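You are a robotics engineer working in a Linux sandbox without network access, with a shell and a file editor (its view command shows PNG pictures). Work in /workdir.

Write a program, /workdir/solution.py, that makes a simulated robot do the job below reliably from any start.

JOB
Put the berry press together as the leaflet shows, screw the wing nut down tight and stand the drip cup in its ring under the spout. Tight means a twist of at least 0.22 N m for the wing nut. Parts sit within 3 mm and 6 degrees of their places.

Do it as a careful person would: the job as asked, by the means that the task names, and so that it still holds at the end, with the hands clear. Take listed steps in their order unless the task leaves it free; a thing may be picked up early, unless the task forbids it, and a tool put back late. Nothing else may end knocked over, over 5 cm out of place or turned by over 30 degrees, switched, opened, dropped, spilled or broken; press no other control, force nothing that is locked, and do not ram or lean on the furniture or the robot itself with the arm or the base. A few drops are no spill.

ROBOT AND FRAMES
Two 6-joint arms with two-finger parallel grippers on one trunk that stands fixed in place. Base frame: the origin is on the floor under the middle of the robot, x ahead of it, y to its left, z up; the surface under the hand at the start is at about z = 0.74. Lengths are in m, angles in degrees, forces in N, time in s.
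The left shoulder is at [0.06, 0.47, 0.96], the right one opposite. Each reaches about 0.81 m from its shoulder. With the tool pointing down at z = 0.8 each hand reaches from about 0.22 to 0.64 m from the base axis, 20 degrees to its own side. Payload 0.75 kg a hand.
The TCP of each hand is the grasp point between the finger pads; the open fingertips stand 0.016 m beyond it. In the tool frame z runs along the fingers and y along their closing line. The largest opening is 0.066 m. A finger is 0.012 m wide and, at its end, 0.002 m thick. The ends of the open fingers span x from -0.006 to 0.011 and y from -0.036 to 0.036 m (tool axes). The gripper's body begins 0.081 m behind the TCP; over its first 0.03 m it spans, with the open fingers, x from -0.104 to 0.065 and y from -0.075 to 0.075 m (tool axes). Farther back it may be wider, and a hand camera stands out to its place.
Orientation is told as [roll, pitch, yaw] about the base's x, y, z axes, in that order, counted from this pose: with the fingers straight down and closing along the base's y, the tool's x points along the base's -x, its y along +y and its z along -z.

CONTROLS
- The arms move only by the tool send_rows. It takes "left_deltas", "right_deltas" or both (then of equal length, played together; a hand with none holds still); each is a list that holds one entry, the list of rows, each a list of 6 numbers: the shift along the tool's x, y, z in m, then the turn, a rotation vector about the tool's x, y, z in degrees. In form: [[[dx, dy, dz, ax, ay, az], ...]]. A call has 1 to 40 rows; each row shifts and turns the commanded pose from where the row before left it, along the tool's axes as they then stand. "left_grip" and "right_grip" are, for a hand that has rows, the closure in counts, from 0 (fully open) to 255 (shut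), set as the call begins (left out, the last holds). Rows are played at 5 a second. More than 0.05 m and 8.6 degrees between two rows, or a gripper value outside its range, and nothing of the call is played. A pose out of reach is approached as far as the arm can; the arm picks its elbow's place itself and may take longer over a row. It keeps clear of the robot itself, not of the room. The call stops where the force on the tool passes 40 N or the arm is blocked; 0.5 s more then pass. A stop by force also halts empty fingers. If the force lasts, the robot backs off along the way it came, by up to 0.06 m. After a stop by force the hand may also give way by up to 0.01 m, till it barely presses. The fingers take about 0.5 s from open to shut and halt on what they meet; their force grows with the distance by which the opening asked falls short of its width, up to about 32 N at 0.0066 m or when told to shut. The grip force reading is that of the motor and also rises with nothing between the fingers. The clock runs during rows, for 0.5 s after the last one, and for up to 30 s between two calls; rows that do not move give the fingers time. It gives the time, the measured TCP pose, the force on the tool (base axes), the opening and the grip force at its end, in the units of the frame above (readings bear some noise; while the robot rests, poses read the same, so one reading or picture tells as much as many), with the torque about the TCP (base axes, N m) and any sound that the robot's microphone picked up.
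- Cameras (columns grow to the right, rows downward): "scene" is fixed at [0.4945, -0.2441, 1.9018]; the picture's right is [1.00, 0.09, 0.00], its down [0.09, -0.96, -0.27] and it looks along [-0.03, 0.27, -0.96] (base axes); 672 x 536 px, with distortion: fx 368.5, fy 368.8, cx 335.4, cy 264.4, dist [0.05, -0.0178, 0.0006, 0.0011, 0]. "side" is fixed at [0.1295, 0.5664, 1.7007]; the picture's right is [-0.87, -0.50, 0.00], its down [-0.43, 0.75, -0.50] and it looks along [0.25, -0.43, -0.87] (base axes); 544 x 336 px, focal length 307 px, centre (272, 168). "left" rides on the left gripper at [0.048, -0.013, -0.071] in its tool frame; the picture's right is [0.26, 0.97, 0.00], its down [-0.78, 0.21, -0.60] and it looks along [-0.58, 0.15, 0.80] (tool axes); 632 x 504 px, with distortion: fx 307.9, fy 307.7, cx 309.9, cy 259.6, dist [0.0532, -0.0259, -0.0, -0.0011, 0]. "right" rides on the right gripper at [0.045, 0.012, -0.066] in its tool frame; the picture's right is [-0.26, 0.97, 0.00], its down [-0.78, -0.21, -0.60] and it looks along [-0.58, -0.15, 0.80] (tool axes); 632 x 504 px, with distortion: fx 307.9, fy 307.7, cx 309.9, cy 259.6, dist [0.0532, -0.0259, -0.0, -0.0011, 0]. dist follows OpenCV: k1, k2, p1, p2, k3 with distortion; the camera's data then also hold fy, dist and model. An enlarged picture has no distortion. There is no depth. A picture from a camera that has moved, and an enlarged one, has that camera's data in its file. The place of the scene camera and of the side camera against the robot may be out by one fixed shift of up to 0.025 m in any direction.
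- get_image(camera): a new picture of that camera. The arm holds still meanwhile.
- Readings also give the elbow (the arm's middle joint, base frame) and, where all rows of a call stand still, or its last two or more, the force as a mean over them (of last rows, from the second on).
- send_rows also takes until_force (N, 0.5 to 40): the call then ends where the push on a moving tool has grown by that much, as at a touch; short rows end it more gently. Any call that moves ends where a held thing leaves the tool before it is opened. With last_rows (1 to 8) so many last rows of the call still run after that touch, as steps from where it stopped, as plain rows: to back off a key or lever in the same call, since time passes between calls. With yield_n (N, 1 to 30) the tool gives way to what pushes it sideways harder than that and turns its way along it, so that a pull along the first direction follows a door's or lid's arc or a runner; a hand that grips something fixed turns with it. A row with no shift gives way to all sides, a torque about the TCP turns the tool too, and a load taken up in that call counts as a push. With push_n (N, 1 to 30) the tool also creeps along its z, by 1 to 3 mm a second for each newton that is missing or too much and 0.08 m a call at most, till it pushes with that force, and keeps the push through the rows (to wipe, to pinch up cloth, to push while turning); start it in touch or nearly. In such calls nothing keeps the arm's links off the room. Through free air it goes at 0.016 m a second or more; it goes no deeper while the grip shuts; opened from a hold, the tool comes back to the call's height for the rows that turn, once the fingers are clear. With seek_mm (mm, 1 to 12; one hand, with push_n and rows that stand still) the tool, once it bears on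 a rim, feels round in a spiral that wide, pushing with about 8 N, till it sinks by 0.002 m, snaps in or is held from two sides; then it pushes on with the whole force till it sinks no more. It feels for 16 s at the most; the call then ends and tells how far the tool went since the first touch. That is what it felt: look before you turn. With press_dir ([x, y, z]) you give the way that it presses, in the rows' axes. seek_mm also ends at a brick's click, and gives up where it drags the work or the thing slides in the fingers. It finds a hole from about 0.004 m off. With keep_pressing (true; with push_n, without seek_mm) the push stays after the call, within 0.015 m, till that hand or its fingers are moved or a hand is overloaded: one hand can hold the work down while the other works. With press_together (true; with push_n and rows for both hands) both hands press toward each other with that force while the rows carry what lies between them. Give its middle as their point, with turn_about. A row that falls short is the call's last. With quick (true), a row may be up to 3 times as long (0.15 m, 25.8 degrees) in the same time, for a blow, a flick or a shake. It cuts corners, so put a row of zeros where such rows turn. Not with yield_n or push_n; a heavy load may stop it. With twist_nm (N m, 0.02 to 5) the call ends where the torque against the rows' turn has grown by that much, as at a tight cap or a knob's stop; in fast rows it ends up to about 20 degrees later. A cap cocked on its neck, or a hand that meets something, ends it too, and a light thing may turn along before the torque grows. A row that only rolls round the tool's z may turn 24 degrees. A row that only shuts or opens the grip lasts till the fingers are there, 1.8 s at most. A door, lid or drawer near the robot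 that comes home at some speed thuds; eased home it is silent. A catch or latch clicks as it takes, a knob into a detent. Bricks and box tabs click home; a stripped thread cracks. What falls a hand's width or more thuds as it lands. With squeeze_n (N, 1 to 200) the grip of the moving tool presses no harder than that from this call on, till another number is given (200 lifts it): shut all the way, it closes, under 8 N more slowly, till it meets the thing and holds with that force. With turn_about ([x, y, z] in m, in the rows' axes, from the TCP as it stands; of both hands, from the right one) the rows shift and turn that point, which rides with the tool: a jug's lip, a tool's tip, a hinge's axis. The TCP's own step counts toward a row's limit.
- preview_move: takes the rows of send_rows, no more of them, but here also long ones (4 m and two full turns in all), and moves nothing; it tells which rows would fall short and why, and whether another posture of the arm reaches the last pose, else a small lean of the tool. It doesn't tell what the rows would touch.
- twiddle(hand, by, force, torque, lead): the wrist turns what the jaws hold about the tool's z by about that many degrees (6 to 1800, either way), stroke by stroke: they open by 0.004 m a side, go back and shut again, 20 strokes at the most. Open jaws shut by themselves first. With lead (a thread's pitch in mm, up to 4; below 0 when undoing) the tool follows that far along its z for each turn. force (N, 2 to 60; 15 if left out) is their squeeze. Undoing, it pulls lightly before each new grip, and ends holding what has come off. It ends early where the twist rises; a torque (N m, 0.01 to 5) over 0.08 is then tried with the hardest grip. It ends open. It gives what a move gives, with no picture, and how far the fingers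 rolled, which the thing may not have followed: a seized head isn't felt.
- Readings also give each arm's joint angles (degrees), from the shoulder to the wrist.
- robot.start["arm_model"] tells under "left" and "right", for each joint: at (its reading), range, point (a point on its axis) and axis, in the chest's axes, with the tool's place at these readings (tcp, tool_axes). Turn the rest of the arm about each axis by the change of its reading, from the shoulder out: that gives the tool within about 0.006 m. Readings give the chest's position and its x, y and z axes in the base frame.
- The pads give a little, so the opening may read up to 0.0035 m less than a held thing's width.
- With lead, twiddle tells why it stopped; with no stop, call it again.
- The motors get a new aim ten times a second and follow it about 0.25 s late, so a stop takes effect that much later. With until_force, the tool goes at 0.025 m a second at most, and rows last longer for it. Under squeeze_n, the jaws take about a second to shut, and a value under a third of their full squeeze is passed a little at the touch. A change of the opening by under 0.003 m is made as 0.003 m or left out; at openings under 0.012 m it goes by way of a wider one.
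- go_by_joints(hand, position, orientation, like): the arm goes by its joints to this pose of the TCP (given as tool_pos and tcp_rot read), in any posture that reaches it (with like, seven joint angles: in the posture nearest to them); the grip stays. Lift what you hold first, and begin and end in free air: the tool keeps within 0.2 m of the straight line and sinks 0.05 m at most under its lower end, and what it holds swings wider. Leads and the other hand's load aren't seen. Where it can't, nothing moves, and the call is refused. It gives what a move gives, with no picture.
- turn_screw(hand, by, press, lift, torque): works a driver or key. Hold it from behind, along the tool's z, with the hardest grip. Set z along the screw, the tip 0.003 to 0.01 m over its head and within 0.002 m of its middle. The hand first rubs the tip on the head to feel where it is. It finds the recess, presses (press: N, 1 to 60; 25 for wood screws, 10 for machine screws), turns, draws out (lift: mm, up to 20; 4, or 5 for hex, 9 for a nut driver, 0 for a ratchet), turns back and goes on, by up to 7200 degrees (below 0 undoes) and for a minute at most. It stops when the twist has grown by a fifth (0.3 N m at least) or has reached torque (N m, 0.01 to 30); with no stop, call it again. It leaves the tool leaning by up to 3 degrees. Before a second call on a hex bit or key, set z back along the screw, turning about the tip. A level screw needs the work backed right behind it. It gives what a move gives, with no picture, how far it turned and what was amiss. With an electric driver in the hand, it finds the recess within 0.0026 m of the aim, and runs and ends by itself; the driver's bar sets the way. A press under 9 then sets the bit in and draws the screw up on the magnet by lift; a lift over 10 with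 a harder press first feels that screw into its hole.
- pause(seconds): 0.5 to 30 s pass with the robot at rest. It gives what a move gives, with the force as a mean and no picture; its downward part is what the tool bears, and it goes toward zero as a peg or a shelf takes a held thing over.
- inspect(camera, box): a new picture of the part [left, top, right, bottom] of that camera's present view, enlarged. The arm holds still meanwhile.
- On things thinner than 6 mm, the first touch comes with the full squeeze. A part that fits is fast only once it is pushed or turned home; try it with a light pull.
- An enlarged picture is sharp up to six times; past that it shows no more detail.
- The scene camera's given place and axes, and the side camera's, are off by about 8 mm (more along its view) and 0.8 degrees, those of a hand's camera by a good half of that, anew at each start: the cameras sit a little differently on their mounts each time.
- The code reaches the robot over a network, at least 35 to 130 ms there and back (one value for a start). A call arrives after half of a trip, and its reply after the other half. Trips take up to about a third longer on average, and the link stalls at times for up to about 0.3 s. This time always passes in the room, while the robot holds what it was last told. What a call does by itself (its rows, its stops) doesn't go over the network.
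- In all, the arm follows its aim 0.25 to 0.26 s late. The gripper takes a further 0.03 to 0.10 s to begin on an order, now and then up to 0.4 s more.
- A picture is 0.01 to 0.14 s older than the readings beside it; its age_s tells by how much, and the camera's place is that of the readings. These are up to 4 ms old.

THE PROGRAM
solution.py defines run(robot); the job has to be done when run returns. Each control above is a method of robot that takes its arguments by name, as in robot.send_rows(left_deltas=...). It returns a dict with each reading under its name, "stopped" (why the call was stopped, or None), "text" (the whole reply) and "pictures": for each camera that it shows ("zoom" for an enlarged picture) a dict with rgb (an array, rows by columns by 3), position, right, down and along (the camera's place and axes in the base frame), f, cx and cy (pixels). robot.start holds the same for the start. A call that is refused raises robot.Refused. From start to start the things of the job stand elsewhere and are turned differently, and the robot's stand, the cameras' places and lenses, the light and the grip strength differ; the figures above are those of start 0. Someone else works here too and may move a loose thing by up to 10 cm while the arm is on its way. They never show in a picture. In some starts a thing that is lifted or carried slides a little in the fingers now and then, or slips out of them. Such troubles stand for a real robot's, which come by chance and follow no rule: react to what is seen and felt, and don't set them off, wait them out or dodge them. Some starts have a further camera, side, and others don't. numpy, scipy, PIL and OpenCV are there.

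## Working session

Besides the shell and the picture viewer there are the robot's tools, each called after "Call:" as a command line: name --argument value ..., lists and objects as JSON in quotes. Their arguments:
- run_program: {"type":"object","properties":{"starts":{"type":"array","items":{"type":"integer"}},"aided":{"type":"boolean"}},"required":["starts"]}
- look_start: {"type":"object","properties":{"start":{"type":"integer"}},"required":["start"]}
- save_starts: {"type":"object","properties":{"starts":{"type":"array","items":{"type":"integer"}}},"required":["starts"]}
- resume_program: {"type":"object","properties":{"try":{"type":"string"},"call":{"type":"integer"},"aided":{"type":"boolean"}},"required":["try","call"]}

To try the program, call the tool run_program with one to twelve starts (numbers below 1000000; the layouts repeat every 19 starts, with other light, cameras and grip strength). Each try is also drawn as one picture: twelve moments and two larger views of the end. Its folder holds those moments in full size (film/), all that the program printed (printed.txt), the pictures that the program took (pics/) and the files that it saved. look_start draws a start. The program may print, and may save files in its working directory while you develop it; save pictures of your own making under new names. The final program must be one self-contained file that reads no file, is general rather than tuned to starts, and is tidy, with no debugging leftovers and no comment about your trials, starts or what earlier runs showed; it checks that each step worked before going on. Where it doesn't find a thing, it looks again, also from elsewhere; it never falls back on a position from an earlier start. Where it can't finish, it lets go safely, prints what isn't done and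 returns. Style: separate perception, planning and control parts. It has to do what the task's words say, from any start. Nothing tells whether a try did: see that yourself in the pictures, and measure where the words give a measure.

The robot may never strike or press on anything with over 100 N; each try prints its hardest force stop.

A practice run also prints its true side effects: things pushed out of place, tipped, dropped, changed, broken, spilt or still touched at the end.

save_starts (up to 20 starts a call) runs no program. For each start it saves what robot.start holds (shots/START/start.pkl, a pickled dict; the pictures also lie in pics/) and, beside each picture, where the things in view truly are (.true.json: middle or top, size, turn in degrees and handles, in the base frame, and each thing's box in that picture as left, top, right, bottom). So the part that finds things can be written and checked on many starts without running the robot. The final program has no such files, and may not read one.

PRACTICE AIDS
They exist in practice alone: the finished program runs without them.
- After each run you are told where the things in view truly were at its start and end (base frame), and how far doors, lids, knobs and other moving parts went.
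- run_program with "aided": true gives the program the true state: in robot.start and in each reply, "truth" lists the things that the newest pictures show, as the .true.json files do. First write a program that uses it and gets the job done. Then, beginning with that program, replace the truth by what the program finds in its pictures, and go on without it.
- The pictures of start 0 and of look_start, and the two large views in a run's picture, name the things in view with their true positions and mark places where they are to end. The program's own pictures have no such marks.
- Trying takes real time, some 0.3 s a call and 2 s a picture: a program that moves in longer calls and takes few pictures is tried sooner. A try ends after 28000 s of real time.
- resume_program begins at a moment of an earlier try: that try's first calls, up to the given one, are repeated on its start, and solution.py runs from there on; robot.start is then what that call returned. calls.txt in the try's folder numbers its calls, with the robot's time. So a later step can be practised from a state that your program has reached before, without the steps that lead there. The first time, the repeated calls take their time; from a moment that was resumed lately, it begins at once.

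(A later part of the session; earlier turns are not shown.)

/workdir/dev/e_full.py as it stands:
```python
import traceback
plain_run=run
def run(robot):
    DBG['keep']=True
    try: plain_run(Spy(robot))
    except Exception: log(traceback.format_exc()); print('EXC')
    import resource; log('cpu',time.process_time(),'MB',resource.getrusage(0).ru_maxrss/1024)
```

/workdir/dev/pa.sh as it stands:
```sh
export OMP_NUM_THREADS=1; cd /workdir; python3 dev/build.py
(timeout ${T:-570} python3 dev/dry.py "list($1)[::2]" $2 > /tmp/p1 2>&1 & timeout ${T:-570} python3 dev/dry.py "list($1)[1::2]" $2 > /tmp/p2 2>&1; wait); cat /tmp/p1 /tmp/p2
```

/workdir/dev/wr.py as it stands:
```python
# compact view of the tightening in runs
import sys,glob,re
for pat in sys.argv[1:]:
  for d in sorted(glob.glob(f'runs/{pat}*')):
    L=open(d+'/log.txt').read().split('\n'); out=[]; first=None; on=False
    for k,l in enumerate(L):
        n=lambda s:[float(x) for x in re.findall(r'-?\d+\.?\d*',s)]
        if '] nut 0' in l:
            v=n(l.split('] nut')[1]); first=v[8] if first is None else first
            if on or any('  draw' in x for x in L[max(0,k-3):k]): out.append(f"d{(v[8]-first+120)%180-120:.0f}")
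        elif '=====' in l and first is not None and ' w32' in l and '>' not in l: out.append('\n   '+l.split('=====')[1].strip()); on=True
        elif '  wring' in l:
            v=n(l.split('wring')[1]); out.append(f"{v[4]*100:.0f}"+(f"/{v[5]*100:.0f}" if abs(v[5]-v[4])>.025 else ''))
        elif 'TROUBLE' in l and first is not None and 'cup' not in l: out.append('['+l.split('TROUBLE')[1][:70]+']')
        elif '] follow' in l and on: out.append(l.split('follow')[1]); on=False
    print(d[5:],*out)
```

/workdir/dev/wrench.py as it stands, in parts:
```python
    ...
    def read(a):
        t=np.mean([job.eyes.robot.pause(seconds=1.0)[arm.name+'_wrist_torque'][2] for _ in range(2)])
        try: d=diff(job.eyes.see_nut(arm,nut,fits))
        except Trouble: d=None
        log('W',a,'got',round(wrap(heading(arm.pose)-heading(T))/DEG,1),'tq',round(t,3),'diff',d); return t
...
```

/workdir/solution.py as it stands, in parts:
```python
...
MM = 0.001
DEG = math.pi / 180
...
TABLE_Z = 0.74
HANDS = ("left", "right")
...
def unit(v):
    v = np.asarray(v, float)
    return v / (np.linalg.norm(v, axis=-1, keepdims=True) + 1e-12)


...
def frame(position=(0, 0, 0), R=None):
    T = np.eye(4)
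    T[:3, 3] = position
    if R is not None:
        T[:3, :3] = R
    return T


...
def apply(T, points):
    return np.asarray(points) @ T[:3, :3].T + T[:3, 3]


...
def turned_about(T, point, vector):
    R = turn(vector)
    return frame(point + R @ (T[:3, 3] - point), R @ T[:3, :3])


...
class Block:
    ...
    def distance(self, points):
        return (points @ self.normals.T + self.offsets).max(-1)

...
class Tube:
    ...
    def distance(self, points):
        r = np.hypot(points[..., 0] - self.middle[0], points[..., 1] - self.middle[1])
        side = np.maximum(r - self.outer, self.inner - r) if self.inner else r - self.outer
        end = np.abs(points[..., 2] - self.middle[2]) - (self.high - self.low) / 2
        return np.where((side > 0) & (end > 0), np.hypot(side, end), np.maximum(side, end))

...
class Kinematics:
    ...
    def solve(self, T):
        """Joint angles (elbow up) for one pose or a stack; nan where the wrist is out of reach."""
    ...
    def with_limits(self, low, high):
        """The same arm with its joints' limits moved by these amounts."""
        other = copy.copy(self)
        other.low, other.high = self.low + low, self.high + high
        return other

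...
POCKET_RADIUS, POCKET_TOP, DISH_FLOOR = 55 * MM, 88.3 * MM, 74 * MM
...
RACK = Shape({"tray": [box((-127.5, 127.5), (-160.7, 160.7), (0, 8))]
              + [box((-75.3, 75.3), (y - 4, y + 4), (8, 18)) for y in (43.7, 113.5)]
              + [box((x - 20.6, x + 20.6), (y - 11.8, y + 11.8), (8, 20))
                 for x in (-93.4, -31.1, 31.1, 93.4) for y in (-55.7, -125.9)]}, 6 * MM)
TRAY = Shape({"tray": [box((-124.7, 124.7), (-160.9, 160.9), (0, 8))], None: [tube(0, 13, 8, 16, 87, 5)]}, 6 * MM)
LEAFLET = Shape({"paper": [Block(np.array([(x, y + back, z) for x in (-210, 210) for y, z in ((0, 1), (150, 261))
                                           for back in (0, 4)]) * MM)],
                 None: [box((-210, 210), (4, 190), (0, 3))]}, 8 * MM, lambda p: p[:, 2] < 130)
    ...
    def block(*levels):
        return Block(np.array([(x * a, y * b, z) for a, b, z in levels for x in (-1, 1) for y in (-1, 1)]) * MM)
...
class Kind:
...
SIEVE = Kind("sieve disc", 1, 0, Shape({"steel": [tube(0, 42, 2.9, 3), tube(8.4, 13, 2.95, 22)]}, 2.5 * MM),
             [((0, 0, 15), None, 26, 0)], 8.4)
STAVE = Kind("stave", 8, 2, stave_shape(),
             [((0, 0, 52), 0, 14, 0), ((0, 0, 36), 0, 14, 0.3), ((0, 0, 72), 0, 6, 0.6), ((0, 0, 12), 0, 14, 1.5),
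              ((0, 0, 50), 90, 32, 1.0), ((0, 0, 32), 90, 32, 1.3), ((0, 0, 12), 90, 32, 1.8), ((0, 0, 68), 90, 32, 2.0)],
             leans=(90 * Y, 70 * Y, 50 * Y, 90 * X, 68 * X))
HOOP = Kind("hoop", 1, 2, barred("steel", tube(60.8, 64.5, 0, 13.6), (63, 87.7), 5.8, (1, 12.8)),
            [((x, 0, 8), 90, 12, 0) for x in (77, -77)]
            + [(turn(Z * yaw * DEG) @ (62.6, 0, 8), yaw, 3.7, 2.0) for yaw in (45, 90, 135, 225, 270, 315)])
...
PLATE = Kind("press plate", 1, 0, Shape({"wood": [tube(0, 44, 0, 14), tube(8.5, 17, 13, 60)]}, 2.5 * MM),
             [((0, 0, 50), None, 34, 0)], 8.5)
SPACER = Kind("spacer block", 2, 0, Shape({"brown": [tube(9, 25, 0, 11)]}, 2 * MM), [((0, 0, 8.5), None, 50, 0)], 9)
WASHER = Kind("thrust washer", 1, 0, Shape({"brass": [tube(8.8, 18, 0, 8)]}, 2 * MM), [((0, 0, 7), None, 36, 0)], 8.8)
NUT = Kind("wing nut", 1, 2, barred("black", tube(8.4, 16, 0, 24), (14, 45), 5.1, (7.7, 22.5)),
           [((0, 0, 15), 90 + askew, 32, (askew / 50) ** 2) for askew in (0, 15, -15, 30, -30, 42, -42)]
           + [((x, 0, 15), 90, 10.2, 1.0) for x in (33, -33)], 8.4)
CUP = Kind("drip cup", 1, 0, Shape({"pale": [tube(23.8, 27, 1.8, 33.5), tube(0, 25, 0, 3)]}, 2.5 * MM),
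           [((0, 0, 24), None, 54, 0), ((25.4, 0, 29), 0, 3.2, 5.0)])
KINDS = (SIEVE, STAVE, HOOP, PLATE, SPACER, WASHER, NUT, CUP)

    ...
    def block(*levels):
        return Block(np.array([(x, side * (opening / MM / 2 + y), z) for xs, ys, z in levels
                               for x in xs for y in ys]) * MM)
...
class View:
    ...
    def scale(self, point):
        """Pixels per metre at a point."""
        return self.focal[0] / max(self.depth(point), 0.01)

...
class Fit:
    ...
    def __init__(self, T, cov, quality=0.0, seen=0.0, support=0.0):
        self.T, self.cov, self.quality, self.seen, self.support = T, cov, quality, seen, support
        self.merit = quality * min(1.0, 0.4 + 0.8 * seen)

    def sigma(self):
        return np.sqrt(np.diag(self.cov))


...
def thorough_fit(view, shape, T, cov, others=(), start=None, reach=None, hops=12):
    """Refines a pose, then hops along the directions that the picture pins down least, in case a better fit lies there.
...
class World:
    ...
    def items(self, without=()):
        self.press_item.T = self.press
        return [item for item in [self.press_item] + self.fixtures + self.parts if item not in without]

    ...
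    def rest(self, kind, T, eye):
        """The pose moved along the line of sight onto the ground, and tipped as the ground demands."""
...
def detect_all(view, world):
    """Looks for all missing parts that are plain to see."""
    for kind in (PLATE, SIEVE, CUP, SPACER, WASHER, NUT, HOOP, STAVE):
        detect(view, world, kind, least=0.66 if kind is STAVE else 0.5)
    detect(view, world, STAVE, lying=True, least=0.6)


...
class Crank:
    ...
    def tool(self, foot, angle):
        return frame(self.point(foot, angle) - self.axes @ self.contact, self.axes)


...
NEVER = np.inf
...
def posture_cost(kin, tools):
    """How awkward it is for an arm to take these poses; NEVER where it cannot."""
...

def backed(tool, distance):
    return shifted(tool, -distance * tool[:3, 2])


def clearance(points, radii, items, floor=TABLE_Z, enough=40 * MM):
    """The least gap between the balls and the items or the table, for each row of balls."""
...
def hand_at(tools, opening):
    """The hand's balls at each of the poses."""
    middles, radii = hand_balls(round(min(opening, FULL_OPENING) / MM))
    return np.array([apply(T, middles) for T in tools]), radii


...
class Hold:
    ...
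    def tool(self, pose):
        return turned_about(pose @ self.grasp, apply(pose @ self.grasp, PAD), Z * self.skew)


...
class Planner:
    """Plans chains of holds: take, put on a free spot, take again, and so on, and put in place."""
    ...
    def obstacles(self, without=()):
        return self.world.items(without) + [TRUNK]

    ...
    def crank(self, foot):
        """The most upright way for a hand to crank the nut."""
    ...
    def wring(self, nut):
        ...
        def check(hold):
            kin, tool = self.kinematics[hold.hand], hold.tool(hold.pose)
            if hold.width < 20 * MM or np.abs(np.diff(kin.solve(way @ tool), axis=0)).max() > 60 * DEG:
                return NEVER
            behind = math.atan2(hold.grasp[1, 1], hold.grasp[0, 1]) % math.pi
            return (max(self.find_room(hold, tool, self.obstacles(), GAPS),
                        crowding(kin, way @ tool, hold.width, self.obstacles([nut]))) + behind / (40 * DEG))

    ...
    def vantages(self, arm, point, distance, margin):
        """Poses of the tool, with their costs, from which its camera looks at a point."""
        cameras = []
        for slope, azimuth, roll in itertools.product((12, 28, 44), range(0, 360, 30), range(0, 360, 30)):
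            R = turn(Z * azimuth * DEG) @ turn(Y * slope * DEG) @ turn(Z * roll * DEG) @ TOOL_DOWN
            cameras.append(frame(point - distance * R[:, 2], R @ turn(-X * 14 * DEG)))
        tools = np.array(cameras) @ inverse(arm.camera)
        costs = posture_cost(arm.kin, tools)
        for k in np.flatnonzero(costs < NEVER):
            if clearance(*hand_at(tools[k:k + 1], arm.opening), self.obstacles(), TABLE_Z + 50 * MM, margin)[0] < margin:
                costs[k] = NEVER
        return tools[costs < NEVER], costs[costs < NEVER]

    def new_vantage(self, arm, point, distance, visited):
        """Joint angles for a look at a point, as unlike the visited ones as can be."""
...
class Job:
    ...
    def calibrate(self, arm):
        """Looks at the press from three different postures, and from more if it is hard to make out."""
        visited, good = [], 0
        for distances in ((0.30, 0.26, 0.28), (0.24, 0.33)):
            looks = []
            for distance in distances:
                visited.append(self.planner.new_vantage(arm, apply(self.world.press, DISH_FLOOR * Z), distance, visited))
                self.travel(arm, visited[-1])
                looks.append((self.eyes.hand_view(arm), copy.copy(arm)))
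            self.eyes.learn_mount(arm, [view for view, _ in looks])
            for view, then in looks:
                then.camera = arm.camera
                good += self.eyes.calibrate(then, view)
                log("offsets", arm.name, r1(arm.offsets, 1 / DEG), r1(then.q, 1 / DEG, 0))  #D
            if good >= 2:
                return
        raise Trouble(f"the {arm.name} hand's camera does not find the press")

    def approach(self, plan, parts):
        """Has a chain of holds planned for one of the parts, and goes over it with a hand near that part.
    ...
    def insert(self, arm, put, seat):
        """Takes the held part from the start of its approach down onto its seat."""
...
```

```bash
cd /workdir; sed -n '327,431p' src/42_planner.py; cat dev/build.py
```

```text
    def way_back(self, arm):
        """Poses of the tool that lay the held part down where it was, and the level direction away from its far end.

        As the part may hang down, they lead from above onto an arc round that end.
        """
        tool, middle = arm.take.tool(arm.held.T), apply(arm.held_pose, arm.held.shape.middle)
        span = 2.1 * (arm.held.middle - apply(tool, PAD)) * [1, 1, 0]
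        steepest = np.clip(110 * DEG - angle_between(middle - apply(arm.pose, PAD), -Z), 0, 90 * DEG)
        arc = [shifted(tool, (1 - math.cos(angle)) * span + (0.9 * np.linalg.norm(span) * math.sin(angle) + 3 * MM) * Z)
               for angle in np.linspace(steepest, 0, 14)]
        arc = [T for T in arc[:-1] if arm.kin.margin(arm.kin.solve(shifted(T, 50 * MM * Z))) > 0] + arc[-1:]
        return [shifted(arc[0], 50 * MM * Z)] + arc, -unit(span)

    def drag_ends(self, part):
        """Shifts along which a part can slide to where it is easier to take, with their costs, cheapest first."""
        start, others, ends = part.T, self.obstacles([part]), []
        points = apply(start, part.kind.points)
        points[:, 2] = np.maximum(points[:, 2], points[:, 2].min() + 4.5 * MM)
        least = min(clearance(points, 0.0, others), 4 * MM) - 1 * MM
        for direction in circle(1, 0, 16):
            for length in np.arange(20, 141, 20) * MM:
                passed = points + direction * (length - np.array([[[0]], [[10 * MM]]]))
                if clearance(passed, 0.0, others).min() < least or not self.world.on_table(
                        (part.middle + direction * (length + 20 * MM))[None])[0]:
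                    break
                if round(length / MM) in (40, 80, 120):
                    part.T = shifted(start, direction * length)
                    ends.append((self.take_cost(part) + length / (80 * MM), direction * length))
                    part.T = start
        return sorted((end for end in ends if end[0] < NEVER), key=lambda end: end[0])

    def drag(self, parts, hands=HANDS, near=None):
        """A chain of one hold with which a fingertip hooks one of the parts and drags it into reach, or None."""
        reacher = self.stretched()
        for part in parts:
            others, hooks = self.obstacles([part]), apply(part.T, part.kind.hooks)
            ends = self.drag_ends(part) if len(hooks) and self.take_cost(part) > 3 else []

            def check(hold):
                kin, tool = reacher.kinematics[hold.hand], hold.tool(hold.pose)
                cost = reacher.find_room(hold, shifted(tool, 3 * MM * Z), others + [part], np.zeros(1))
                for end_cost, shift in ends if cost < NEVER else ():
                    hold.lift, tools = [shift], [shifted(tool, shift * share) for share in (0, 0.25, 0.5, 0.75, 1)]
                    if (angle_between(shift, (hold.pose[:3, 3] - part.middle) * [1, 1, 0]) < 75 * DEG
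                            and posture_cost(kin, frame(-HOOK_DEPTH * Z) @ np.array(tools)).max() < NEVER):
                        extra = crowding(kin, tools + [shifted(tools[-1], APPROACH * Z)], hold.width, others)
                        if extra < NEVER:
                            return max(cost, extra) + end_cost - ends[0][0]
                return NEVER

            if ends:
                holds = Holds({hand: reacher.kinematics[hand] for hand in hands}, touches(), [part],
                              [np.array([frame(point) for point in hooks])], [frame(-HOOK_DEPTH * Z)], check)
                holds.prefer(near)
                chain = cheapest_chain([holds.as_takes()])[0]
                if chain:
                    return chain
        return None

    def shadowed(self, goals):
        """The loose parts that no hand could take once the goals for the kinds before theirs are met."""
        world, found = copy.copy(self.world), []
        world.parts = [part for part in self.world.parts if part.placed]
        for kind, group in itertools.groupby(goals, lambda goal: goal.kind):
            found += [part for part in self.world.loose(kind)
                      if kind is not STAVE and Planner(world, self.kinematics).take_cost(part) > 6]
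            world.parts += [Item(kind.shape, goal.seat, kind) for goal in group]
        return found

    def in_the_way(self, parts, goal):
        """Loose parts near the given ones or their goal, nearest first."""
        points = np.array([part.middle for part in parts] + [goal.seat[:3, 3]])
        gaps = {other: other.distance(points).min() for other in self.world.parts if not other.placed and other not in parts}
        return sorted((other for other in gaps if gaps[other] < 0.14), key=gaps.get), points

    def free_spots(self, kind, items, lying, away=()):
        """Goals for setting a part down for a while: upright, and for a stave also lying if asked."""
        postures = [upright((0, 0, 0), yaw * DEG) for yaw in (np.arange(0, 180, 22.5) if kind.fold else [0])]
        spots = [shifted(T, place) for place in self.free_places(kind.radius, items, away) for T in postures]
        if lying and kind is STAVE:
            on_face = frame((-kind.height / 2, 0, 7 * MM), turn(Y * 90 * DEG))
            on_edge = frame((0, kind.height / 2, 16 * MM), turn(X * 90 * DEG))
            spots += [upright(place, yaw * DEG) @ T for place in self.free_places(42 * MM, items, away)
                      for yaw in range(0, 360, 30) for T in (on_face, on_edge)]
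        return [free_spot(kind, seat) for seat in spots]

    def free_places(self, radius, items, away):
        """Level places with room round them, well spread over the known part of the table."""
        grid = self.world.level_places(radius + 6 * MM)
        reaches = np.array([np.linalg.norm((grid - kin.shoulder)[:, :2], axis=1) for kin in self.kinematics.values()])
        grid = grid[(reaches.min(0) > 0.22) & (reaches.min(0) < 0.64)]
        for point in away:
            grid = grid[np.linalg.norm(grid[:, :2] - point[:2], axis=1) > 0.16]
        column = np.vstack([circle(radius, z) for z in np.arange(30, 110, 19) * MM] + [30 * MM * Z])
        loose = [item for item in items if item.kind]
        room = np.minimum(clearance(grid[:, None] + column, 0.0, items, 0, 28 * MM),
                          clearance(grid[:, None] + 5 * MM * Z, radius, loose, -NEVER, 28 * MM))
        far = np.max([np.linalg.norm(grid - kin.shoulder, axis=1) for kin in self.kinematics.values()], axis=0)
        places = []
        for k in np.argsort(0.1 * far - room):
            if room[k] > 14 * MM and all(np.linalg.norm(grid[k] - other) > 0.035 + 0.2 * max(far[k] - 0.72, 0)
                                         for other in places):
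                places.append(grid[k])
        return places
import glob,sys,re
src='\n\n\n'.join(open(f).read().rstrip('\n') for f in sorted(glob.glob('/workdir/src/*.py')))+'\n'
dbg=open('/workdir/dev/dbg.py').read()
open('/workdir/dev/core.py','w').write(src+'\n\n'+dbg)
if len(sys.argv)>1 and sys.argv[1]=='final':
    open('/workdir/solution.py','w').write(''.join(l for l in src.splitlines(True) if not l.rstrip().endswith('#D')))
elif len(sys.argv)>1:
    open('/workdir/solution.py','w').write(src+'\n\n'+dbg+'\n\n'+'\n\n'.join(open(f).read() for f in sys.argv[1:] if f!='debug'))
```

```bash
cd /workdir; python3 dev/build.py final; awk 'length>120{print FILENAME":"FNR": "$0}' src/*.py | grep -v '#D$'; python3 - <<'EOF'
import ast,re,collections
src=open('solution.py').read(); t=ast.parse(src)
names=collections.Counter(re.findall(r'[A-Za-z_]\w*',src))
for n in ast.walk(t):
    if isinstance(n,(ast.FunctionDef,ast.ClassDef)) and names[n.name]<2 and not n.name.startswith('__'): print('unused def',n.name)
    if isinstance(n,ast.Attribute) and isinstance(n.ctx,ast.Store) and names[n.attr]<2: print('unused attr',n.attr)
loads=collections.Counter(n.attr for n in ast.walk(t) if isinstance(n,ast.Attribute) and isinstance(n.ctx,ast.Load))
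print('attrs never read',{n.attr for n in ast.walk(t) if isinstance(n,ast.Attribute) and isinstance(n.ctx,ast.Store) and not loads[n.attr]})
print('methods never read',[f.name for c in ast.walk(t) if isinstance(c,ast.ClassDef) for f in c.body if isinstance(f,ast.FunctionDef) and not loads[f.name] and not f.name.startswith('__')])
L={n.id for n in ast.walk(t) if isinstance(n,ast.Name) and isinstance(n.ctx,ast.Load)}
print('names never read',{n.id for n in ast.walk(t) if isinstance(n,ast.Name) and isinstance(n.ctx,ast.Store) and n.id not in L})
for f in ast.walk(t):
    if isinstance(f,ast.FunctionDef):
        l={n.id for n in ast.walk(f) if isinstance(n,ast.Name) and isinstance(n.ctx,ast.Load)}
        u=[n.id for n in ast.walk(f) if isinstance(n,ast.Name) and isinstance(n.ctx,ast.Store) and n.id not in l and n.id!='_']+[a.arg for a in f.args.args if a.arg not in l and a.arg!='self']
        if u: print('local unused',f.name,u)
import builtins
D={n.id for n in ast.walk(t) if isinstance(n,ast.Name) and isinstance(n.ctx,ast.Store)}|{n.name for n in ast.walk(t) if isinstance(n,(ast.FunctionDef,ast.ClassDef,ast.ExceptHandler))}|{a.arg for a in ast.walk(t) if isinstance(a,ast.arg)}|{(a.asname or a.name) for n in ast.walk(t) if isinstance(n,(ast.Import,ast.ImportFrom)) for a in n.names}
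print('undefined',L-D-set(dir(builtins)))
print('imports unused',{(a.asname or a.name) for n in ast.walk(t) if isinstance(n,(ast.Import,ast.ImportFrom)) for a in n.names}-L)
EOF
wc -l solution.py; grep -n "^# " solution.py | grep -v "====" | cut -c1-130
```

```text
src/20_models.py:87:               ((0, 0, 50), 90, 32, 1.0), ((0, 0, 32), 90, 32, 1.3), ((0, 0, 12), 90, 32, 1.8), ((0, 0, 68), 90, 32, 2.0)],
src/20_models.py:116:     return block(((-1.2, 8.5), (0, 1.7), 16), knee), block(knee, ((-27, 29), (6, 26.5), -44), ((-27, 29), (7, 26.5), -74))
src/37_detect.py:30:     for shape, places in ((RACK, [(-0.3, 0)]), (TRAY, [(0.33, 0)]), (LEAFLET, [(-0.22, 0.27), (0, 0.27), (0.22, 0.27)])):
src/37_detect.py:87:     fit.merit *= 0.8 ** sum(item.kind is kind and np.linalg.norm(item.middle - apply(fit.T, kind.shape.middle)) < 25 * MM
src/38_eyes.py:140:                 fits.append(thorough_fit(view, item.shape, guess, cov, others, start, 6 * MM * view.scale(item.middle), hops))
src/38_eyes.py:150:         return [self.world.rest(item.kind, turned_about(item.T, item.middle, unit(np.cross(Z, up)) * (other - lean)), eye)
src/38_eyes.py:205:             fits.append(thorough_fit(view, nut.shape, frame(poses[0][:3, 3], start[:3, :3]), cov, others, start, hops=6))
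src/42_planner.py:201:         return Planner(self.world, {hand: kin.with_limits(-1.6 * DEG, 1.6 * DEG) for hand, kin in self.kinematics.items()})
src/42_planner.py:270:             if wobbly and hold.site.in_press or np.abs(np.diff(kin.solve(np.array(way) @ tool), axis=0)).max() > 60 * DEG:
src/42_planner.py:400:         gaps = {other: other.distance(points).min() for other in self.world.parts if not other.placed and other not in parts}
src/42_planner.py:436:         for (hand, kin), tilt, azimuth, roll in itertools.product(self.kinematics.items(), range(0, 55, 5), (-15, 0, 15),
src/42_planner.py:440:             tools = np.array([crank.tool(foot + Z * up * MM, angle * DEG) for up in (-14, 40) for angle in range(0, 360, 30)])
src/42_planner.py:522:         lifts = np.array([(0, up, fold, 0, 0, 0) for up, fold in ((0, 0), (-9, 0), (-20, 10), (-22, 0), (-42, 22))]) * DEG
src/42_planner.py:546:             if clearance(*hand_at(tools[k:k + 1], arm.opening), self.obstacles(), TABLE_Z + 50 * MM, margin)[0] < margin:
src/50_arm.py:165:         """Feels in free air what the joints add to the force reading: its mean, and its swing with the way of moving."""
src/50_arm.py:175:         """The torque about the vertical that the tool meets: the mean of the whole arm's and the last joint's reckoning."""
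src/50_arm.py:196:         Returns the height that it has reached. The lightly held cup may slide in the fingers rather than stall the hand.
src/60_job.py:66:                 visited.append(self.planner.new_vantage(arm, apply(self.world.press, DISH_FLOOR * Z), distance, visited))
src/60_job.py:159:         """Looks at the part in the fingers; tells whether it can be made out. A hoop that has begun to tip will go on."""
src/60_job.py:290:         """Grips the part that has just been let go, at the pose where it is seen, and takes it back along its approach."""
src/60_job.py:300:         """Looks from elsewhere at a part that was not seen to sit. If it then turns up loose, its goal is open again."""
src/60_job.py:475:         """Gets a part out from behind the press while it can still be reached; tells whether all is done that can be."""
src/60_job.py:548:         print("Not done: " + ", ".join(undone) if undone else "The press is together, the nut is tight, the cup is in its ring.")
unused def run
attrs never read set()
methods never read ['sigma']
names never read {'KINDS', 'RADIUS', 'UNMODELLED', 'LEVEL', 'HALF_BAND', '_', 'PARTS'}
local unused outline ['eye', 'spacing']
undefined set()
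imports unused set()
2867 solution.py
39:# Geometry
384:# Models of the press, its parts and the gripper (sizes in mm, as the cameras see them)
387:# The press frame lies on the table under the spindle, with x toward the spout.
486:# The gripper, in the tool frame. PAD is the middle of the patch that holds a part.
531:# Perception: pictures and model fitting
534:# Colour classes after white balance: ranges of log(R/G), log(G/B) and of the brightness
535:# relative to the table top. The first two are corrected for the paling of bright colours.
536:# A second set of ranges is for a face that mirrors the light.
1477:# Planning: where the parts go
1545:# Planning: grasps, reach and clearance
2104:# Control: moving one arm
2323:# Control: the steps of the job
2328:# Twists of the wing nut in N m. The cranking arm feels them roughly, the wrist finely; 0.22 counts as tight.
```

```bash
cd /workdir; cat > /tmp/e.py <<'EOF'
import sys; sys.path.insert(0,'dev'); from ed import *
sub('20','''              ((0, 0, 50), 90, 32, 1.0), ((0, 0, 32), 90, 32, 1.3), ((0, 0, 12), 90, 32, 1.8), ((0, 0, 68), 90, 32, 2.0)],''',
'''              ((0, 0, 50), 90, 32, 1.0), ((0, 0, 32), 90, 32, 1.3), ((0, 0, 12), 90, 32, 1.8),
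              ((0, 0, 68), 90, 32, 2.0)],''')
sub('20','''    return block(((-1.2, 8.5), (0, 1.7), 16), knee), block(knee, ((-27, 29), (6, 26.5), -44), ((-27, 29), (7, 26.5), -74))''',
'''    return (block(((-1.2, 8.5), (0, 1.7), 16), knee),
            block(knee, ((-27, 29), (6, 26.5), -44), ((-27, 29), (7, 26.5), -74)))''')
sub('20','KINDS = (SIEVE, STAVE, HOOP, PLATE, SPACER, WASHER, NUT, CUP)','KINDS = (PLATE, SIEVE, CUP, SPACER, WASHER, NUT, HOOP, STAVE)  # those that are easiest to tell come first')
sub('37','for kind in (PLATE, SIEVE, CUP, SPACER, WASHER, NUT, HOOP, STAVE):','for kind in KINDS:')
sub('37','''    for shape, places in ((RACK, [(-0.3, 0)]), (TRAY, [(0.33, 0)]), (LEAFLET, [(-0.22, 0.27), (0, 0.27), (0.22, 0.27)])):''',
'''    for shape, places in ((RACK, [(-0.3, 0)]), (TRAY, [(0.33, 0)]), (LEAFLET, [(x, 0.27) for x in (-0.22, 0, 0.22)])):''')
sub('37','''    fit.merit *= 0.8 ** sum(item.kind is kind and np.linalg.norm(item.middle - apply(fit.T, kind.shape.middle)) < 25 * MM
                            for item in world.letdowns)''','''    middle = apply(fit.T, kind.shape.middle)
    fit.merit *= 0.8 ** sum(item.kind is kind and np.linalg.norm(item.middle - middle) < 25 * MM
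                            for item in world.letdowns)''')
sub('30','''    def sigma(self):
        return np.sqrt(np.diag(self.cov))
''','''    def sigma(self):  #D
        return np.sqrt(np.diag(self.cov))  #D
''')
sub('30','''0.4 + 0.8 * seen)

    def sigma''','''0.4 + 0.8 * seen)
    def sigma''')
sub('38','''                fits.append(thorough_fit(view, item.shape, guess, cov, others, start, 6 * MM * view.scale(item.middle), hops))''',
'''                reach = 6 * MM * view.scale(item.middle)
                fits.append(thorough_fit(view, item.shape, guess, cov, others, start, reach, hops))''')
sub('38','''        return [self.world.rest(item.kind, turned_about(item.T, item.middle, unit(np.cross(Z, up)) * (other - lean)), eye)
                for other in leans]''','''        poses = [turned_about(item.T, item.middle, unit(np.cross(Z, up)) * (other - lean)) for other in leans]
        return [self.world.rest(item.kind, T, eye) for T in poses]''')
sub('38','''            fits.append(thorough_fit(view, nut.shape, frame(poses[0][:3, 3], start[:3, :3]), cov, others, start, hops=6))''',
'''            centred = frame(poses[0][:3, 3], start[:3, :3])
            fits.append(thorough_fit(view, nut.shape, centred, cov, others, start, hops=6))''')
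sub('42','''        return Planner(self.world, {hand: kin.with_limits(-1.6 * DEG, 1.6 * DEG) for hand, kin in self.kinematics.items()})''',
'''        return Planner(self.world, {hand: self.kinematics[hand].with_limits(-1.6 * DEG, 1.6 * DEG) for hand in HANDS})''')
sub('42','''def backed(tool, distance):''','''def flips(kin, tools):
    """Whether a joint has to swing round between poses that lie close together."""
    return np.abs(np.diff(kin.solve(tools), axis=0)).max() > 60 * DEG


def backed(tool, distance):''')
sub('42','np.abs(np.diff(kin.solve(np.array(way) @ tool), axis=0)).max() > 60 * DEG:','flips(kin, np.array(way) @ tool):')
sub('42','np.abs(np.diff(kin.solve(way @ tool), axis=0)).max() > 60 * DEG:','flips(kin, way @ tool):')
sub('42','''        gaps = {other: other.distance(points).min() for other in self.world.parts if not other.placed and other not in parts}''',
'''        gaps = {other: other.distance(points).min() for other in self.world.parts
                if not other.placed and other not in parts}''')
sub('42','''        for (hand, kin), tilt, azimuth, roll in itertools.product(self.kinematics.items(), range(0, 55, 5), (-15, 0, 15),
                                                                  (0, 180)):
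''','''        for hand, tilt, azimuth, roll in itertools.product(HANDS, range(0, 55, 5), (-15, 0, 15), (0, 180)):
            kin = self.kinematics[hand]
''')
sub('42','''            tools = np.array([crank.tool(foot + Z * up * MM, angle * DEG) for up in (-14, 40) for angle in range(0, 360, 30)])''',
'''            tools = np.array([crank.tool(foot + Z * up * MM, angle * DEG)
                              for up in (-14, 40) for angle in range(0, 360, 30)])''')
sub('42','''        lifts = np.array([(0, up, fold, 0, 0, 0) for up, fold in ((0, 0), (-9, 0), (-20, 10), (-22, 0), (-42, 22))]) * DEG''',
'''        lifts = [np.array([0, up, fold, 0, 0, 0]) * DEG
                 for up, fold in ((0, 0), (-9, 0), (-20, 10), (-22, 0), (-42, 22))]''')
sub('42','''        costs = posture_cost(arm.kin, tools)
        for k in np.flatnonzero(costs < NEVER):
            if clearance(*hand_at(tools[k:k + 1], arm.opening), self.obstacles(), TABLE_Z + 50 * MM, margin)[0] < margin:''',
'''        costs, items = posture_cost(arm.kin, tools), self.obstacles()
        for k in np.flatnonzero(costs < NEVER):
            if clearance(*hand_at(tools[k:k + 1], arm.opening), items, TABLE_Z + 50 * MM, margin)[0] < margin:''')
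sub('50','Feels in free air what the joints add to the force reading: its mean, and its swing with the way of moving.','Feels in free air what the joints add to the force reading: its mean, and its swing with the direction.')
sub('50',"The torque about the vertical that the tool meets: the mean of the whole arm's and the last joint's reckoning.","The torque about the vertical that the tool meets, reckoned half from all joints and half from the last.")
sub('50','Returns the height that it has reached. The lightly held cup may slide in the fingers rather than stall the hand.','Returns the height reached. The lightly held cup may slide in the fingers rather than stall the hand.')
sub('60','''        visited, good = [], 0
        for distances''','''        dish, visited, good = apply(self.world.press, DISH_FLOOR * Z), [], 0
        for distances''')
sub('60','new_vantage(arm, apply(self.world.press, DISH_FLOOR * Z), distance, visited)','new_vantage(arm, dish, distance, visited)')
sub('60','Looks at the part in the fingers; tells whether it can be made out. A hoop that has begun to tip will go on.','Looks at the held part; tells whether it can be made out. A hoop that has begun to tip will go on.')
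sub('60','Grips the part that has just been let go, at the pose where it is seen, and takes it back along its approach.','Grips the part that has just been let go, where it is seen, and takes it back along its approach.')
sub('60','Looks from elsewhere at a part that was not seen to sit. If it then turns up loose, its goal is open again.','Looks from elsewhere at a part that was not seen to sit. If it turns up loose, its goal is open again.')
sub('60','Gets a part out from behind the press while it can still be reached; tells whether all is done that can be.','Gets a part out from behind the press while it can be reached; tells whether no more is to be done.')
sub('60','''        print("Not done: " + ", ".join(undone) if undone else "The press is together, the nut is tight, the cup is in its ring.")
''','''        if undone:
            print("Not done: " + ", ".join(undone))
        else:
            print("The press is together, the nut is tight, the cup is in its ring.")
''')
EOF
python3 /tmp/e.py; awk 'length>120{print FILENAME":"FNR": "$0}' src/*.py | grep -v '#D$'; python3 dev/build.py final; python3 -c "import solution"; grep -n "class Fit" -A12 solution.py; grep -n "#D\|log(\"\|snap(\|DBG" solution.py; python3 dev/build.py dev/e_full.py; rm -rf src_059; cp -r src src_059; T=250 bash dev/pa.sh "range(19)" 9 | cut -c1-150
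```

```text
778:class Fit:
779-    """Result of fitting a shape to a picture."""
780-
781-    def __init__(self, T, cov, quality=0.0, seen=0.0, support=0.0):
782-        self.T, self.cov, self.quality, self.seen, self.support = T, cov, quality, seen, support
783-        self.merit = quality * min(1.0, 0.4 + 0.8 * seen)
784-
785-
786-def best_of(fits, default=None):
787-    return max(fits, key=lambda fit: fit.merit, default=default)
788-
789-
790-def emphasis(J, information):
0 ok 11s moves 17
2 ok 16s moves 17
4 ok 16s moves 16 
   spacer DRAG o66 at[61,3]:l 3.2 r4 t-38 by[31.0, 74.0] 7s
6 ok 4s moves 16
8 ok 3s moves 16
10 ok 11s moves 18
12 ok 6s moves 16
14 ok 10s moves 16 
   spacer DRAG o66 at[62,1]:r 2.8 r4 t-50 by[-0.0, -80.0] 6s
16 ok 12s moves 19 
   spacer at[64,6]:l 1.9 w50z10 t-45 o66 > spot[37,7]:l 1.3 w50z10 t-45 o65 > spot[37,7]:l 0.3 w50z9 t10 o65 > lower:l 0.2 w50z9 t10 o65 2s
18 ok 4s moves 17 
   wing n at[76,-33]:r 2.0 w32z15 t-45 o54 > spot[54,-35]:r 1.5 w32z15 t-45 o47 > spot[54,-35]:r 0.4 w32z15 t25 o47 > wing :r 0.5 w32z15 t25 o47 1s
1 ok 5s moves 16
3 ok 18s moves 17
5 ok 16s moves 21 
   drip c at[63,7]:l 1.6 w54z24 t-35 o66 > spot[27,14]:l 0.8 w54z24 t-35 o66 > spot[27,14]:l 0.3 w54z24 t-5 o66 > drip :l 0.3 w54z24 t-5 o66 1s
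7 ok 26s moves 19
9 ok 6s moves 17
11 ok 11s moves 19
13 ok 6s moves 16
15 ok 7s moves 17
17 ok 7s moves 18
```

Call:
run_program --starts '[67,68,69,70,71]'

```text
start 67: the program ran to its end; ended at 1622 s after 861 calls; force stops 0; side effects: none; picture: runs/060_start67/film.png
truly, at the start (base frame, m): sieve disc middle [0.348, -0.162, 0.759], turned -90.0 degrees; basket stave middle [0.365, 0.586, 0.747], turned -109.0 degrees; basket stave middle [0.501, 0.243, 0.759], turned -90.0 degrees; basket stave middle [0.365, 0.4, 0.787], turned -1.0 degrees; basket stave middle [0.281, 0.581, 0.779], turned -170.0 degrees; basket stave middle [0.356, 0.45, 0.787], turned -179.0 degrees; basket stave middle [0.435, 0.531, 0.787], turned -29.0 degrees; basket stave middle [0.366, 0.293, 0.787], turned -142.0 degrees; basket stave middle [0.658, 0.304, 0.771], turned 174.0 degrees; steel hoop middle [0.528, 0.412, 0.765], turned -90.0 degrees; press plate middle [0.348, -0.285, 0.778], turned -90.0 degrees; spacer block middle [0.675, -0.144, 0.745], turned 108.0 degrees; spacer block middle [0.458, -0.232, 0.753], turned -90.0 degrees; thrust washer middle [0.458, -0.31, 0.76], turned -90.0 degrees; drip cup middle [0.443, -0.421, 0.757], turned 138.0 degrees; wing nut middle [0.546, -0.401, 0.752], turned -141.0 degrees
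truly, at the end (base frame, m): sieve disc middle [0.437, 0.12, 0.825], turned -151.0 degrees; basket stave middle [0.383, 0.12, 0.853], turned 0.0 degrees; basket stave middle [0.477, 0.159, 0.853], turned -135.0 degrees; basket stave middle [0.438, 0.175, 0.853], turned -90.0 degrees; basket stave middle [0.399, 0.159, 0.853], turned 135.0 degrees; basket stave middle [0.493, 0.12, 0.853], turned 0.0 degrees; basket stave middle [0.399, 0.081, 0.853], turned 45.0 degrees; basket stave middle [0.477, 0.081, 0.853], turned 135.0 degrees; basket stave middle [0.438, 0.065, 0.853], turned -90.0 degrees; steel hoop middle [0.437, 0.121, 0.881], turned -90.0 degrees; press plate middle [0.438, 0.119, 0.866], turned 103.0 degrees; spacer block middle [0.437, 0.119, 0.912], turned 123.0 degrees; spacer block middle [0.438, 0.121, 0.901], turned 33.0 degrees; thrust washer middle [0.438, 0.121, 0.922], turned 180.0 degrees; drip cup middle [0.438, -0.011, 0.775], turned 125.0 degrees; wing nut middle [0.438, 0.12, 0.938], turned -40.0 degrees
press plate: the right arm cannot reach
lower spacer block: the spacer block is not where it was
The press is together, the nut is tight, the cup is in its ring.

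start 68: the program ran to its end; ended at 3440 s after 1861 calls; force stops 0; side effects: none; picture: runs/060_start68/film.png
truly, at the start (base frame, m): sieve disc middle [0.331, -0.441, 0.759], turned -87.0 degrees; basket stave middle [0.448, 0.377, 0.779], turned 117.0 degrees; basket stave middle [0.52, 0.278, 0.787], turned 64.0 degrees; basket stave middle [0.533, 0.324, 0.779], turned -132.0 degrees; basket stave middle [0.293, 0.176, 0.787], turned 164.0 degrees; basket stave middle [0.355, 0.218, 0.787], turned 34.0 degrees; basket stave middle [0.454, 0.243, 0.787], turned 25.0 degrees; basket stave middle [0.65, 0.012, 0.779], turned 151.0 degrees; basket stave middle [0.586, -0.072, 0.779], turned 107.0 degrees; steel hoop middle [0.524, 0.095, 0.761], turned 112.0 degrees; press plate middle [0.351, -0.633, 0.777], turned 13.0 degrees; spacer block middle [0.471, -0.455, 0.753], turned 61.0 degrees; spacer block middle [0.63, -0.242, 0.745], turned -140.0 degrees; thrust washer middle [0.448, -0.583, 0.76], turned -87.0 degrees; drip cup middle [0.507, -0.553, 0.765], turned 96.0 degrees; wing nut middle [0.724, -0.455, 0.752], turned 131.0 degrees
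truly, at the end (base frame, m): sieve disc middle [0.439, -0.13, 0.825], turned -168.0 degrees; basket stave middle [0.477, -0.091, 0.853], turned -135.0 degrees; basket stave middle [0.493, -0.13, 0.853], turned 180.0 degrees; basket stave middle [0.383, -0.13, 0.853], turned -180.0 degrees; basket stave middle [0.399, -0.091, 0.853], turned -45.0 degrees; basket stave middle [0.438, -0.075, 0.853], turned 90.0 degrees; basket stave middle [0.438, -0.185, 0.853], turned 90.0 degrees; basket stave middle [0.477, -0.169, 0.853], turned 135.0 degrees; basket stave middle [0.399, -0.169, 0.853], turned -135.0 degrees; steel hoop middle [0.438, -0.13, 0.881], turned 90.0 degrees; press plate middle [0.438, -0.13, 0.866], turned -78.0 degrees; spacer block middle [0.438, -0.13, 0.901], turned -60.0 degrees; spacer block middle [0.438, -0.13, 0.912], turned -140.0 degrees; thrust washer middle [0.438, -0.13, 0.922], turned -49.0 degrees; drip cup middle [0.439, -0.263, 0.775], turned 35.0 degrees; wing nut middle [0.438, -0.13, 0.938], turned 173.0 degrees
hoop: the hoop hangs down in the fingers
hoop: the hoop hangs down in the fingers
hoop: the hoop hangs down in the fingers
hoop: the hoop hangs down in the fingers
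hoop: the hoop hangs down in the fingers
hoop: the hoop hangs down in the fingers
hoop: the hoop hangs down in the fingers
hoop: the hoop hangs down in the fingers
hoop: the hoop hangs down in the fingers
hoop: the hoop hangs down in the fingers
hoop: the hoop hangs down in the fingers
hoop: the hoop hangs down in the fingers
hoop: the hoop hangs down in the fingers
hoop: the hoop hangs down in the fingers
hoop: the hoop hangs down in the fingers
hoop: the hoop hangs down in the fingers
hoop: the hoop hangs down in the fingers
press plate: the press plate is not where it was
drip cup: the drip cup rides on the edge of its ring
The press is together, the nut is tight, the cup is in its ring.

start 69: the program ran to its end; ended at 1580 s after 815 calls; force stops 0; side effects: none; picture: runs/060_start69/film.png
truly, at the start (base frame, m): sieve disc middle [0.321, -0.189, 0.759], turned 173.0 degrees; basket stave middle [0.336, 0.604, 0.779], turned 45.0 degrees; basket stave middle [0.286, 0.438, 0.787], turned 104.0 degrees; basket stave middle [0.429, 0.423, 0.787], turned 15.0 degrees; basket stave middle [0.427, 0.362, 0.787], turned 32.0 degrees; basket stave middle [0.438, 0.316, 0.787], turned -103.0 degrees; basket stave middle [0.493, 0.289, 0.787], turned -16.0 degrees; basket stave middle [0.575, 0.236, 0.747], turned 140.0 degrees; basket stave middle [0.585, 0.177, 0.779], turned -25.0 degrees; steel hoop middle [0.575, 0.439, 0.76], turned -1.0 degrees; press plate middle [0.443, -0.134, 0.778], turned 176.0 degrees; spacer block middle [0.642, 0.174, 0.745], turned 82.0 degrees; spacer block middle [0.586, -0.303, 0.753], turned -5.0 degrees; thrust washer middle [0.431, -0.31, 0.76], turned -88.0 degrees; drip cup middle [0.595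, -0.038, 0.757], turned -164.0 degrees; wing nut middle [0.64, -0.151, 0.752], turned 87.0 degrees
truly, at the end (base frame, m): sieve disc middle [0.438, 0.12, 0.825], turned -63.0 degrees; basket stave middle [0.438, 0.065, 0.853], turned -90.0 degrees; basket stave middle [0.399, 0.159, 0.853], turned 135.0 degrees; basket stave middle [0.438, 0.175, 0.853], turned -90.0 degrees; basket stave middle [0.477, 0.081, 0.853], turned -45.0 degrees; basket stave middle [0.477, 0.159, 0.853], turned 45.0 degrees; basket stave middle [0.493, 0.12, 0.853], turned 0.0 degrees; basket stave middle [0.399, 0.081, 0.853], turned 45.0 degrees; basket stave middle [0.383, 0.12, 0.853], turned 0.0 degrees; steel hoop middle [0.438, 0.119, 0.881], turned -91.0 degrees; press plate middle [0.437, 0.12, 0.866], turned 98.0 degrees; spacer block middle [0.438, 0.12, 0.901], turned 102.0 degrees; spacer block middle [0.439, 0.12, 0.912], turned 67.0 degrees; thrust washer middle [0.438, 0.12, 0.922], turned 167.0 degrees; drip cup middle [0.438, -0.013, 0.775], turned -104.0 degrees; wing nut middle [0.438, 0.12, 0.938], turned 36.0 degrees
hoop: the hoop hangs down in the fingers
The press is together, the nut is tight, the cup is in its ring.

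start 70: the program ran to its end; ended at 1487 s after 750 calls; force stops 0; side effects: none; picture: runs/060_start70/film.png
truly, at the start (base frame, m): sieve disc middle [0.363, -0.149, 0.759], turned 78.0 degrees; basket stave middle [0.397, 0.255, 0.779], turned 173.0 degrees; basket stave middle [0.508, 0.539, 0.787], turned 53.0 degrees; basket stave middle [0.442, 0.57, 0.779], turned -80.0 degrees; basket stave middle [0.287, 0.167, 0.779], turned -8.0 degrees; basket stave middle [0.591, 0.244, 0.779], turned -78.0 degrees; basket stave middle [0.492, 0.241, 0.76], turned -90.0 degrees; basket stave middle [0.664, 0.292, 0.779], turned -95.0 degrees; basket stave middle [0.431, 0.516, 0.787], turned 107.0 degrees; steel hoop middle [0.578, 0.418, 0.763], turned 94.0 degrees; press plate middle [0.465, -0.426, 0.77], turned -160.0 degrees; spacer block middle [0.651, 0.141, 0.745], turned -44.0 degrees; spacer block middle [0.664, -0.343, 0.75], turned 77.0 degrees; thrust washer middle [0.493, -0.297, 0.76], turned -91.0 degrees; drip cup middle [0.386, -0.248, 0.765], turned 61.0 degrees; wing nut middle [0.697, -0.184, 0.752], turned 163.0 degrees
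truly, at the end (base frame, m): sieve disc middle [0.437, 0.12, 0.825], turned 19.0 degrees; basket stave middle [0.438, 0.065, 0.853], turned -90.0 degrees; basket stave middle [0.438, 0.175, 0.853], turned 90.0 degrees; basket stave middle [0.399, 0.159, 0.853], turned -45.0 degrees; basket stave middle [0.477, 0.081, 0.853], turned -45.0 degrees; basket stave middle [0.493, 0.12, 0.853], turned 180.0 degrees; basket stave middle [0.477, 0.159, 0.853], turned -135.0 degrees; basket stave middle [0.383, 0.12, 0.853], turned -180.0 degrees; basket stave middle [0.399, 0.081, 0.853], turned -135.0 degrees; steel hoop middle [0.438, 0.12, 0.881], turned 90.0 degrees; press plate middle [0.438, 0.119, 0.866], turned 35.0 degrees; spacer block middle [0.438, 0.12, 0.901], turned -14.0 degrees; spacer block middle [0.437, 0.12, 0.912], turned 151.0 degrees; thrust washer middle [0.437, 0.12, 0.922], turned 180.0 degrees; drip cup middle [0.438, -0.011, 0.775], turned -44.0 degrees; wing nut middle [0.438, 0.12, 0.938], turned -176.0 degrees
The press is together, the nut is tight, the cup is in its ring.

start 71: the program ran to its end; ended at 1588 s after 851 calls; force stops 0; side effects: none; picture: runs/060_start71/film.png
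truly, at the start (base frame, m): sieve disc middle [0.367, -0.231, 0.759], turned 93.0 degrees; basket stave middle [0.464, 0.347, 0.787], turned 53.0 degrees; basket stave middle [0.344, 0.323, 0.787], turned -5.0 degrees; basket stave middle [0.391, 0.616, 0.779], turned -78.0 degrees; basket stave middle [0.64, 0.157, 0.779], turned -115.0 degrees; basket stave middle [0.302, 0.578, 0.779], turned -87.0 degrees; basket stave middle [0.588, 0.253, 0.779], turned 133.0 degrees; basket stave middle [0.288, 0.226, 0.779], turned 61.0 degrees; basket stave middle [0.634, 0.261, 0.779], turned -178.0 degrees; steel hoop middle [0.521, 0.501, 0.76], turned 114.0 degrees; press plate middle [0.348, -0.402, 0.77], turned -120.0 degrees; spacer block middle [0.619, 0.016, 0.745], turned -88.0 degrees; spacer block middle [0.502, -0.393, 0.745], turned -81.0 degrees; thrust washer middle [0.458, -0.31, 0.76], turned -90.0 degrees; drip cup middle [0.363, -0.131, 0.765], turned -27.0 degrees; wing nut middle [0.573, -0.188, 0.76], turned 0.0 degrees
truly, at the end (base frame, m): sieve disc middle [0.438, 0.119, 0.825], turned -27.0 degrees; basket stave middle [0.399, 0.159, 0.853], turned 135.0 degrees; basket stave middle [0.383, 0.12, 0.853], turned -180.0 degrees; basket stave middle [0.477, 0.081, 0.853], turned 135.0 degrees; basket stave middle [0.477, 0.159, 0.853], turned -135.0 degrees; basket stave middle [0.493, 0.12, 0.853], turned 0.0 degrees; basket stave middle [0.438, 0.175, 0.853], turned 90.0 degrees; basket stave middle [0.399, 0.082, 0.853], turned -135.0 degrees; basket stave middle [0.438, 0.065, 0.853], turned -90.0 degrees; steel hoop middle [0.439, 0.121, 0.881], turned -90.0 degrees; press plate middle [0.438, 0.121, 0.866], turned 100.0 degrees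; spacer block middle [0.438, 0.121, 0.912], turned -73.0 degrees; spacer block middle [0.438, 0.121, 0.901], turned -127.0 degrees; thrust washer middle [0.438, 0.12, 0.922], turned -133.0 degrees; drip cup middle [0.438, -0.013, 0.775], turned 78.0 degrees; wing nut middle [0.438, 0.12, 0.938], turned 48.0 degrees
hoop: the left arm stopped: stopped in row 8 (left hand): the held thing left the tool; the commanded pose is now the measured one
thrust washer: the thrust washer does not go all the way down
wing nut: the right arm cannot reach
The press is together, the nut is tight, the cup is in its ring.
```

```bash
cd /workdir; python3 dev/wr.py 060; grep -h "TROUBLE\|DOUBT" runs/060*/log.txt | cut -c1-160
```

```text
060_start67 d-24 
   at[44,12]:l 1.7 w32z15 t2 o54 48 d-24 d-24 45 d-24  0.79 [-0.1, 0.1, 0.0]mm [0.0, 0.0, -0.0]deg
060_start68 d-20 
   at[44,-13]:r 1.8 w32z15 t-5 o54 48 d-20 d-20 18 44 50 d-22  0.81 [0.0, -0.0, 0.0]mm [0.0, 0.0, -0.1]deg
060_start69 d-25 
   at[44,12]:l 1.7 w32z15 t-2 o54 48 d-24 d-24 25 42 47 d-25  0.73 [0.1, 0.0, -0.0]mm [-0.0, 0.0, 0.0]deg
060_start70 d-26 
   at[43,12]:l 1.7 w32z15 t-5 o54 48 d-25 d-25 19 38 62 d-26  0.8 [-0.3, 0.1, 0.0]mm [0.0, -0.0, -0.0]deg
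060_start71 d-28 
   at[44,11]:l 1.7 w32z15 t-4 o54 48 d-28 d-28 31 48 d-28  0.76 [0.2, 0.0, -0.0]mm [0.0, 0.0, -0.0]deg
[596 c453] TROUBLE press plate the right arm cannot reach
[707 c541] TROUBLE lower spacer block the spacer block is not where it was
[632 c504] TROUBLE hoop the hoop hangs down in the fingers
[695 c554] TROUBLE hoop the hoop hangs down in the fingers
[761 c604] TROUBLE hoop the hoop hangs down in the fingers
[832 c658] TROUBLE hoop the hoop hangs down in the fingers
[908 c714] TROUBLE hoop the hoop hangs down in the fingers
[978 c770] TROUBLE hoop the hoop hangs down in the fingers
[1053 c826] TROUBLE hoop the hoop hangs down in the fingers
[1120 c882] TROUBLE hoop the hoop hangs down in the fingers
[1186 c938] TROUBLE hoop the hoop hangs down in the fingers
[1248 c994] TROUBLE hoop the hoop hangs down in the fingers
[1311 c1050] TROUBLE hoop the hoop hangs down in the fingers
[1382 c1109] TROUBLE hoop the hoop hangs down in the fingers
[1459 c1165] TROUBLE hoop the hoop hangs down in the fingers
[1546 c1224] TROUBLE hoop the hoop hangs down in the fingers
[1642 c1287] TROUBLE hoop the hoop hangs down in the fingers
[1736 c1350] TROUBLE hoop the hoop hangs down in the fingers
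[1831 c1413] TROUBLE hoop the hoop hangs down in the fingers
[1951 c1498] TROUBLE press plate the press plate is not where it was
[2425 c1841] TROUBLE drip cup the drip cup rides on the edge of its ring
[559 c422] TROUBLE hoop the hoop hangs down in the fingers
[571 c447] TROUBLE hoop the left arm stopped: stopped in row 8 (left hand): the held thing left the tool; the commanded pose is now the measured one
[833 c661] TROUBLE thrust washer the thrust washer does not go all the way down
[881 c701] TROUBLE wing nut the right arm cannot reach
```

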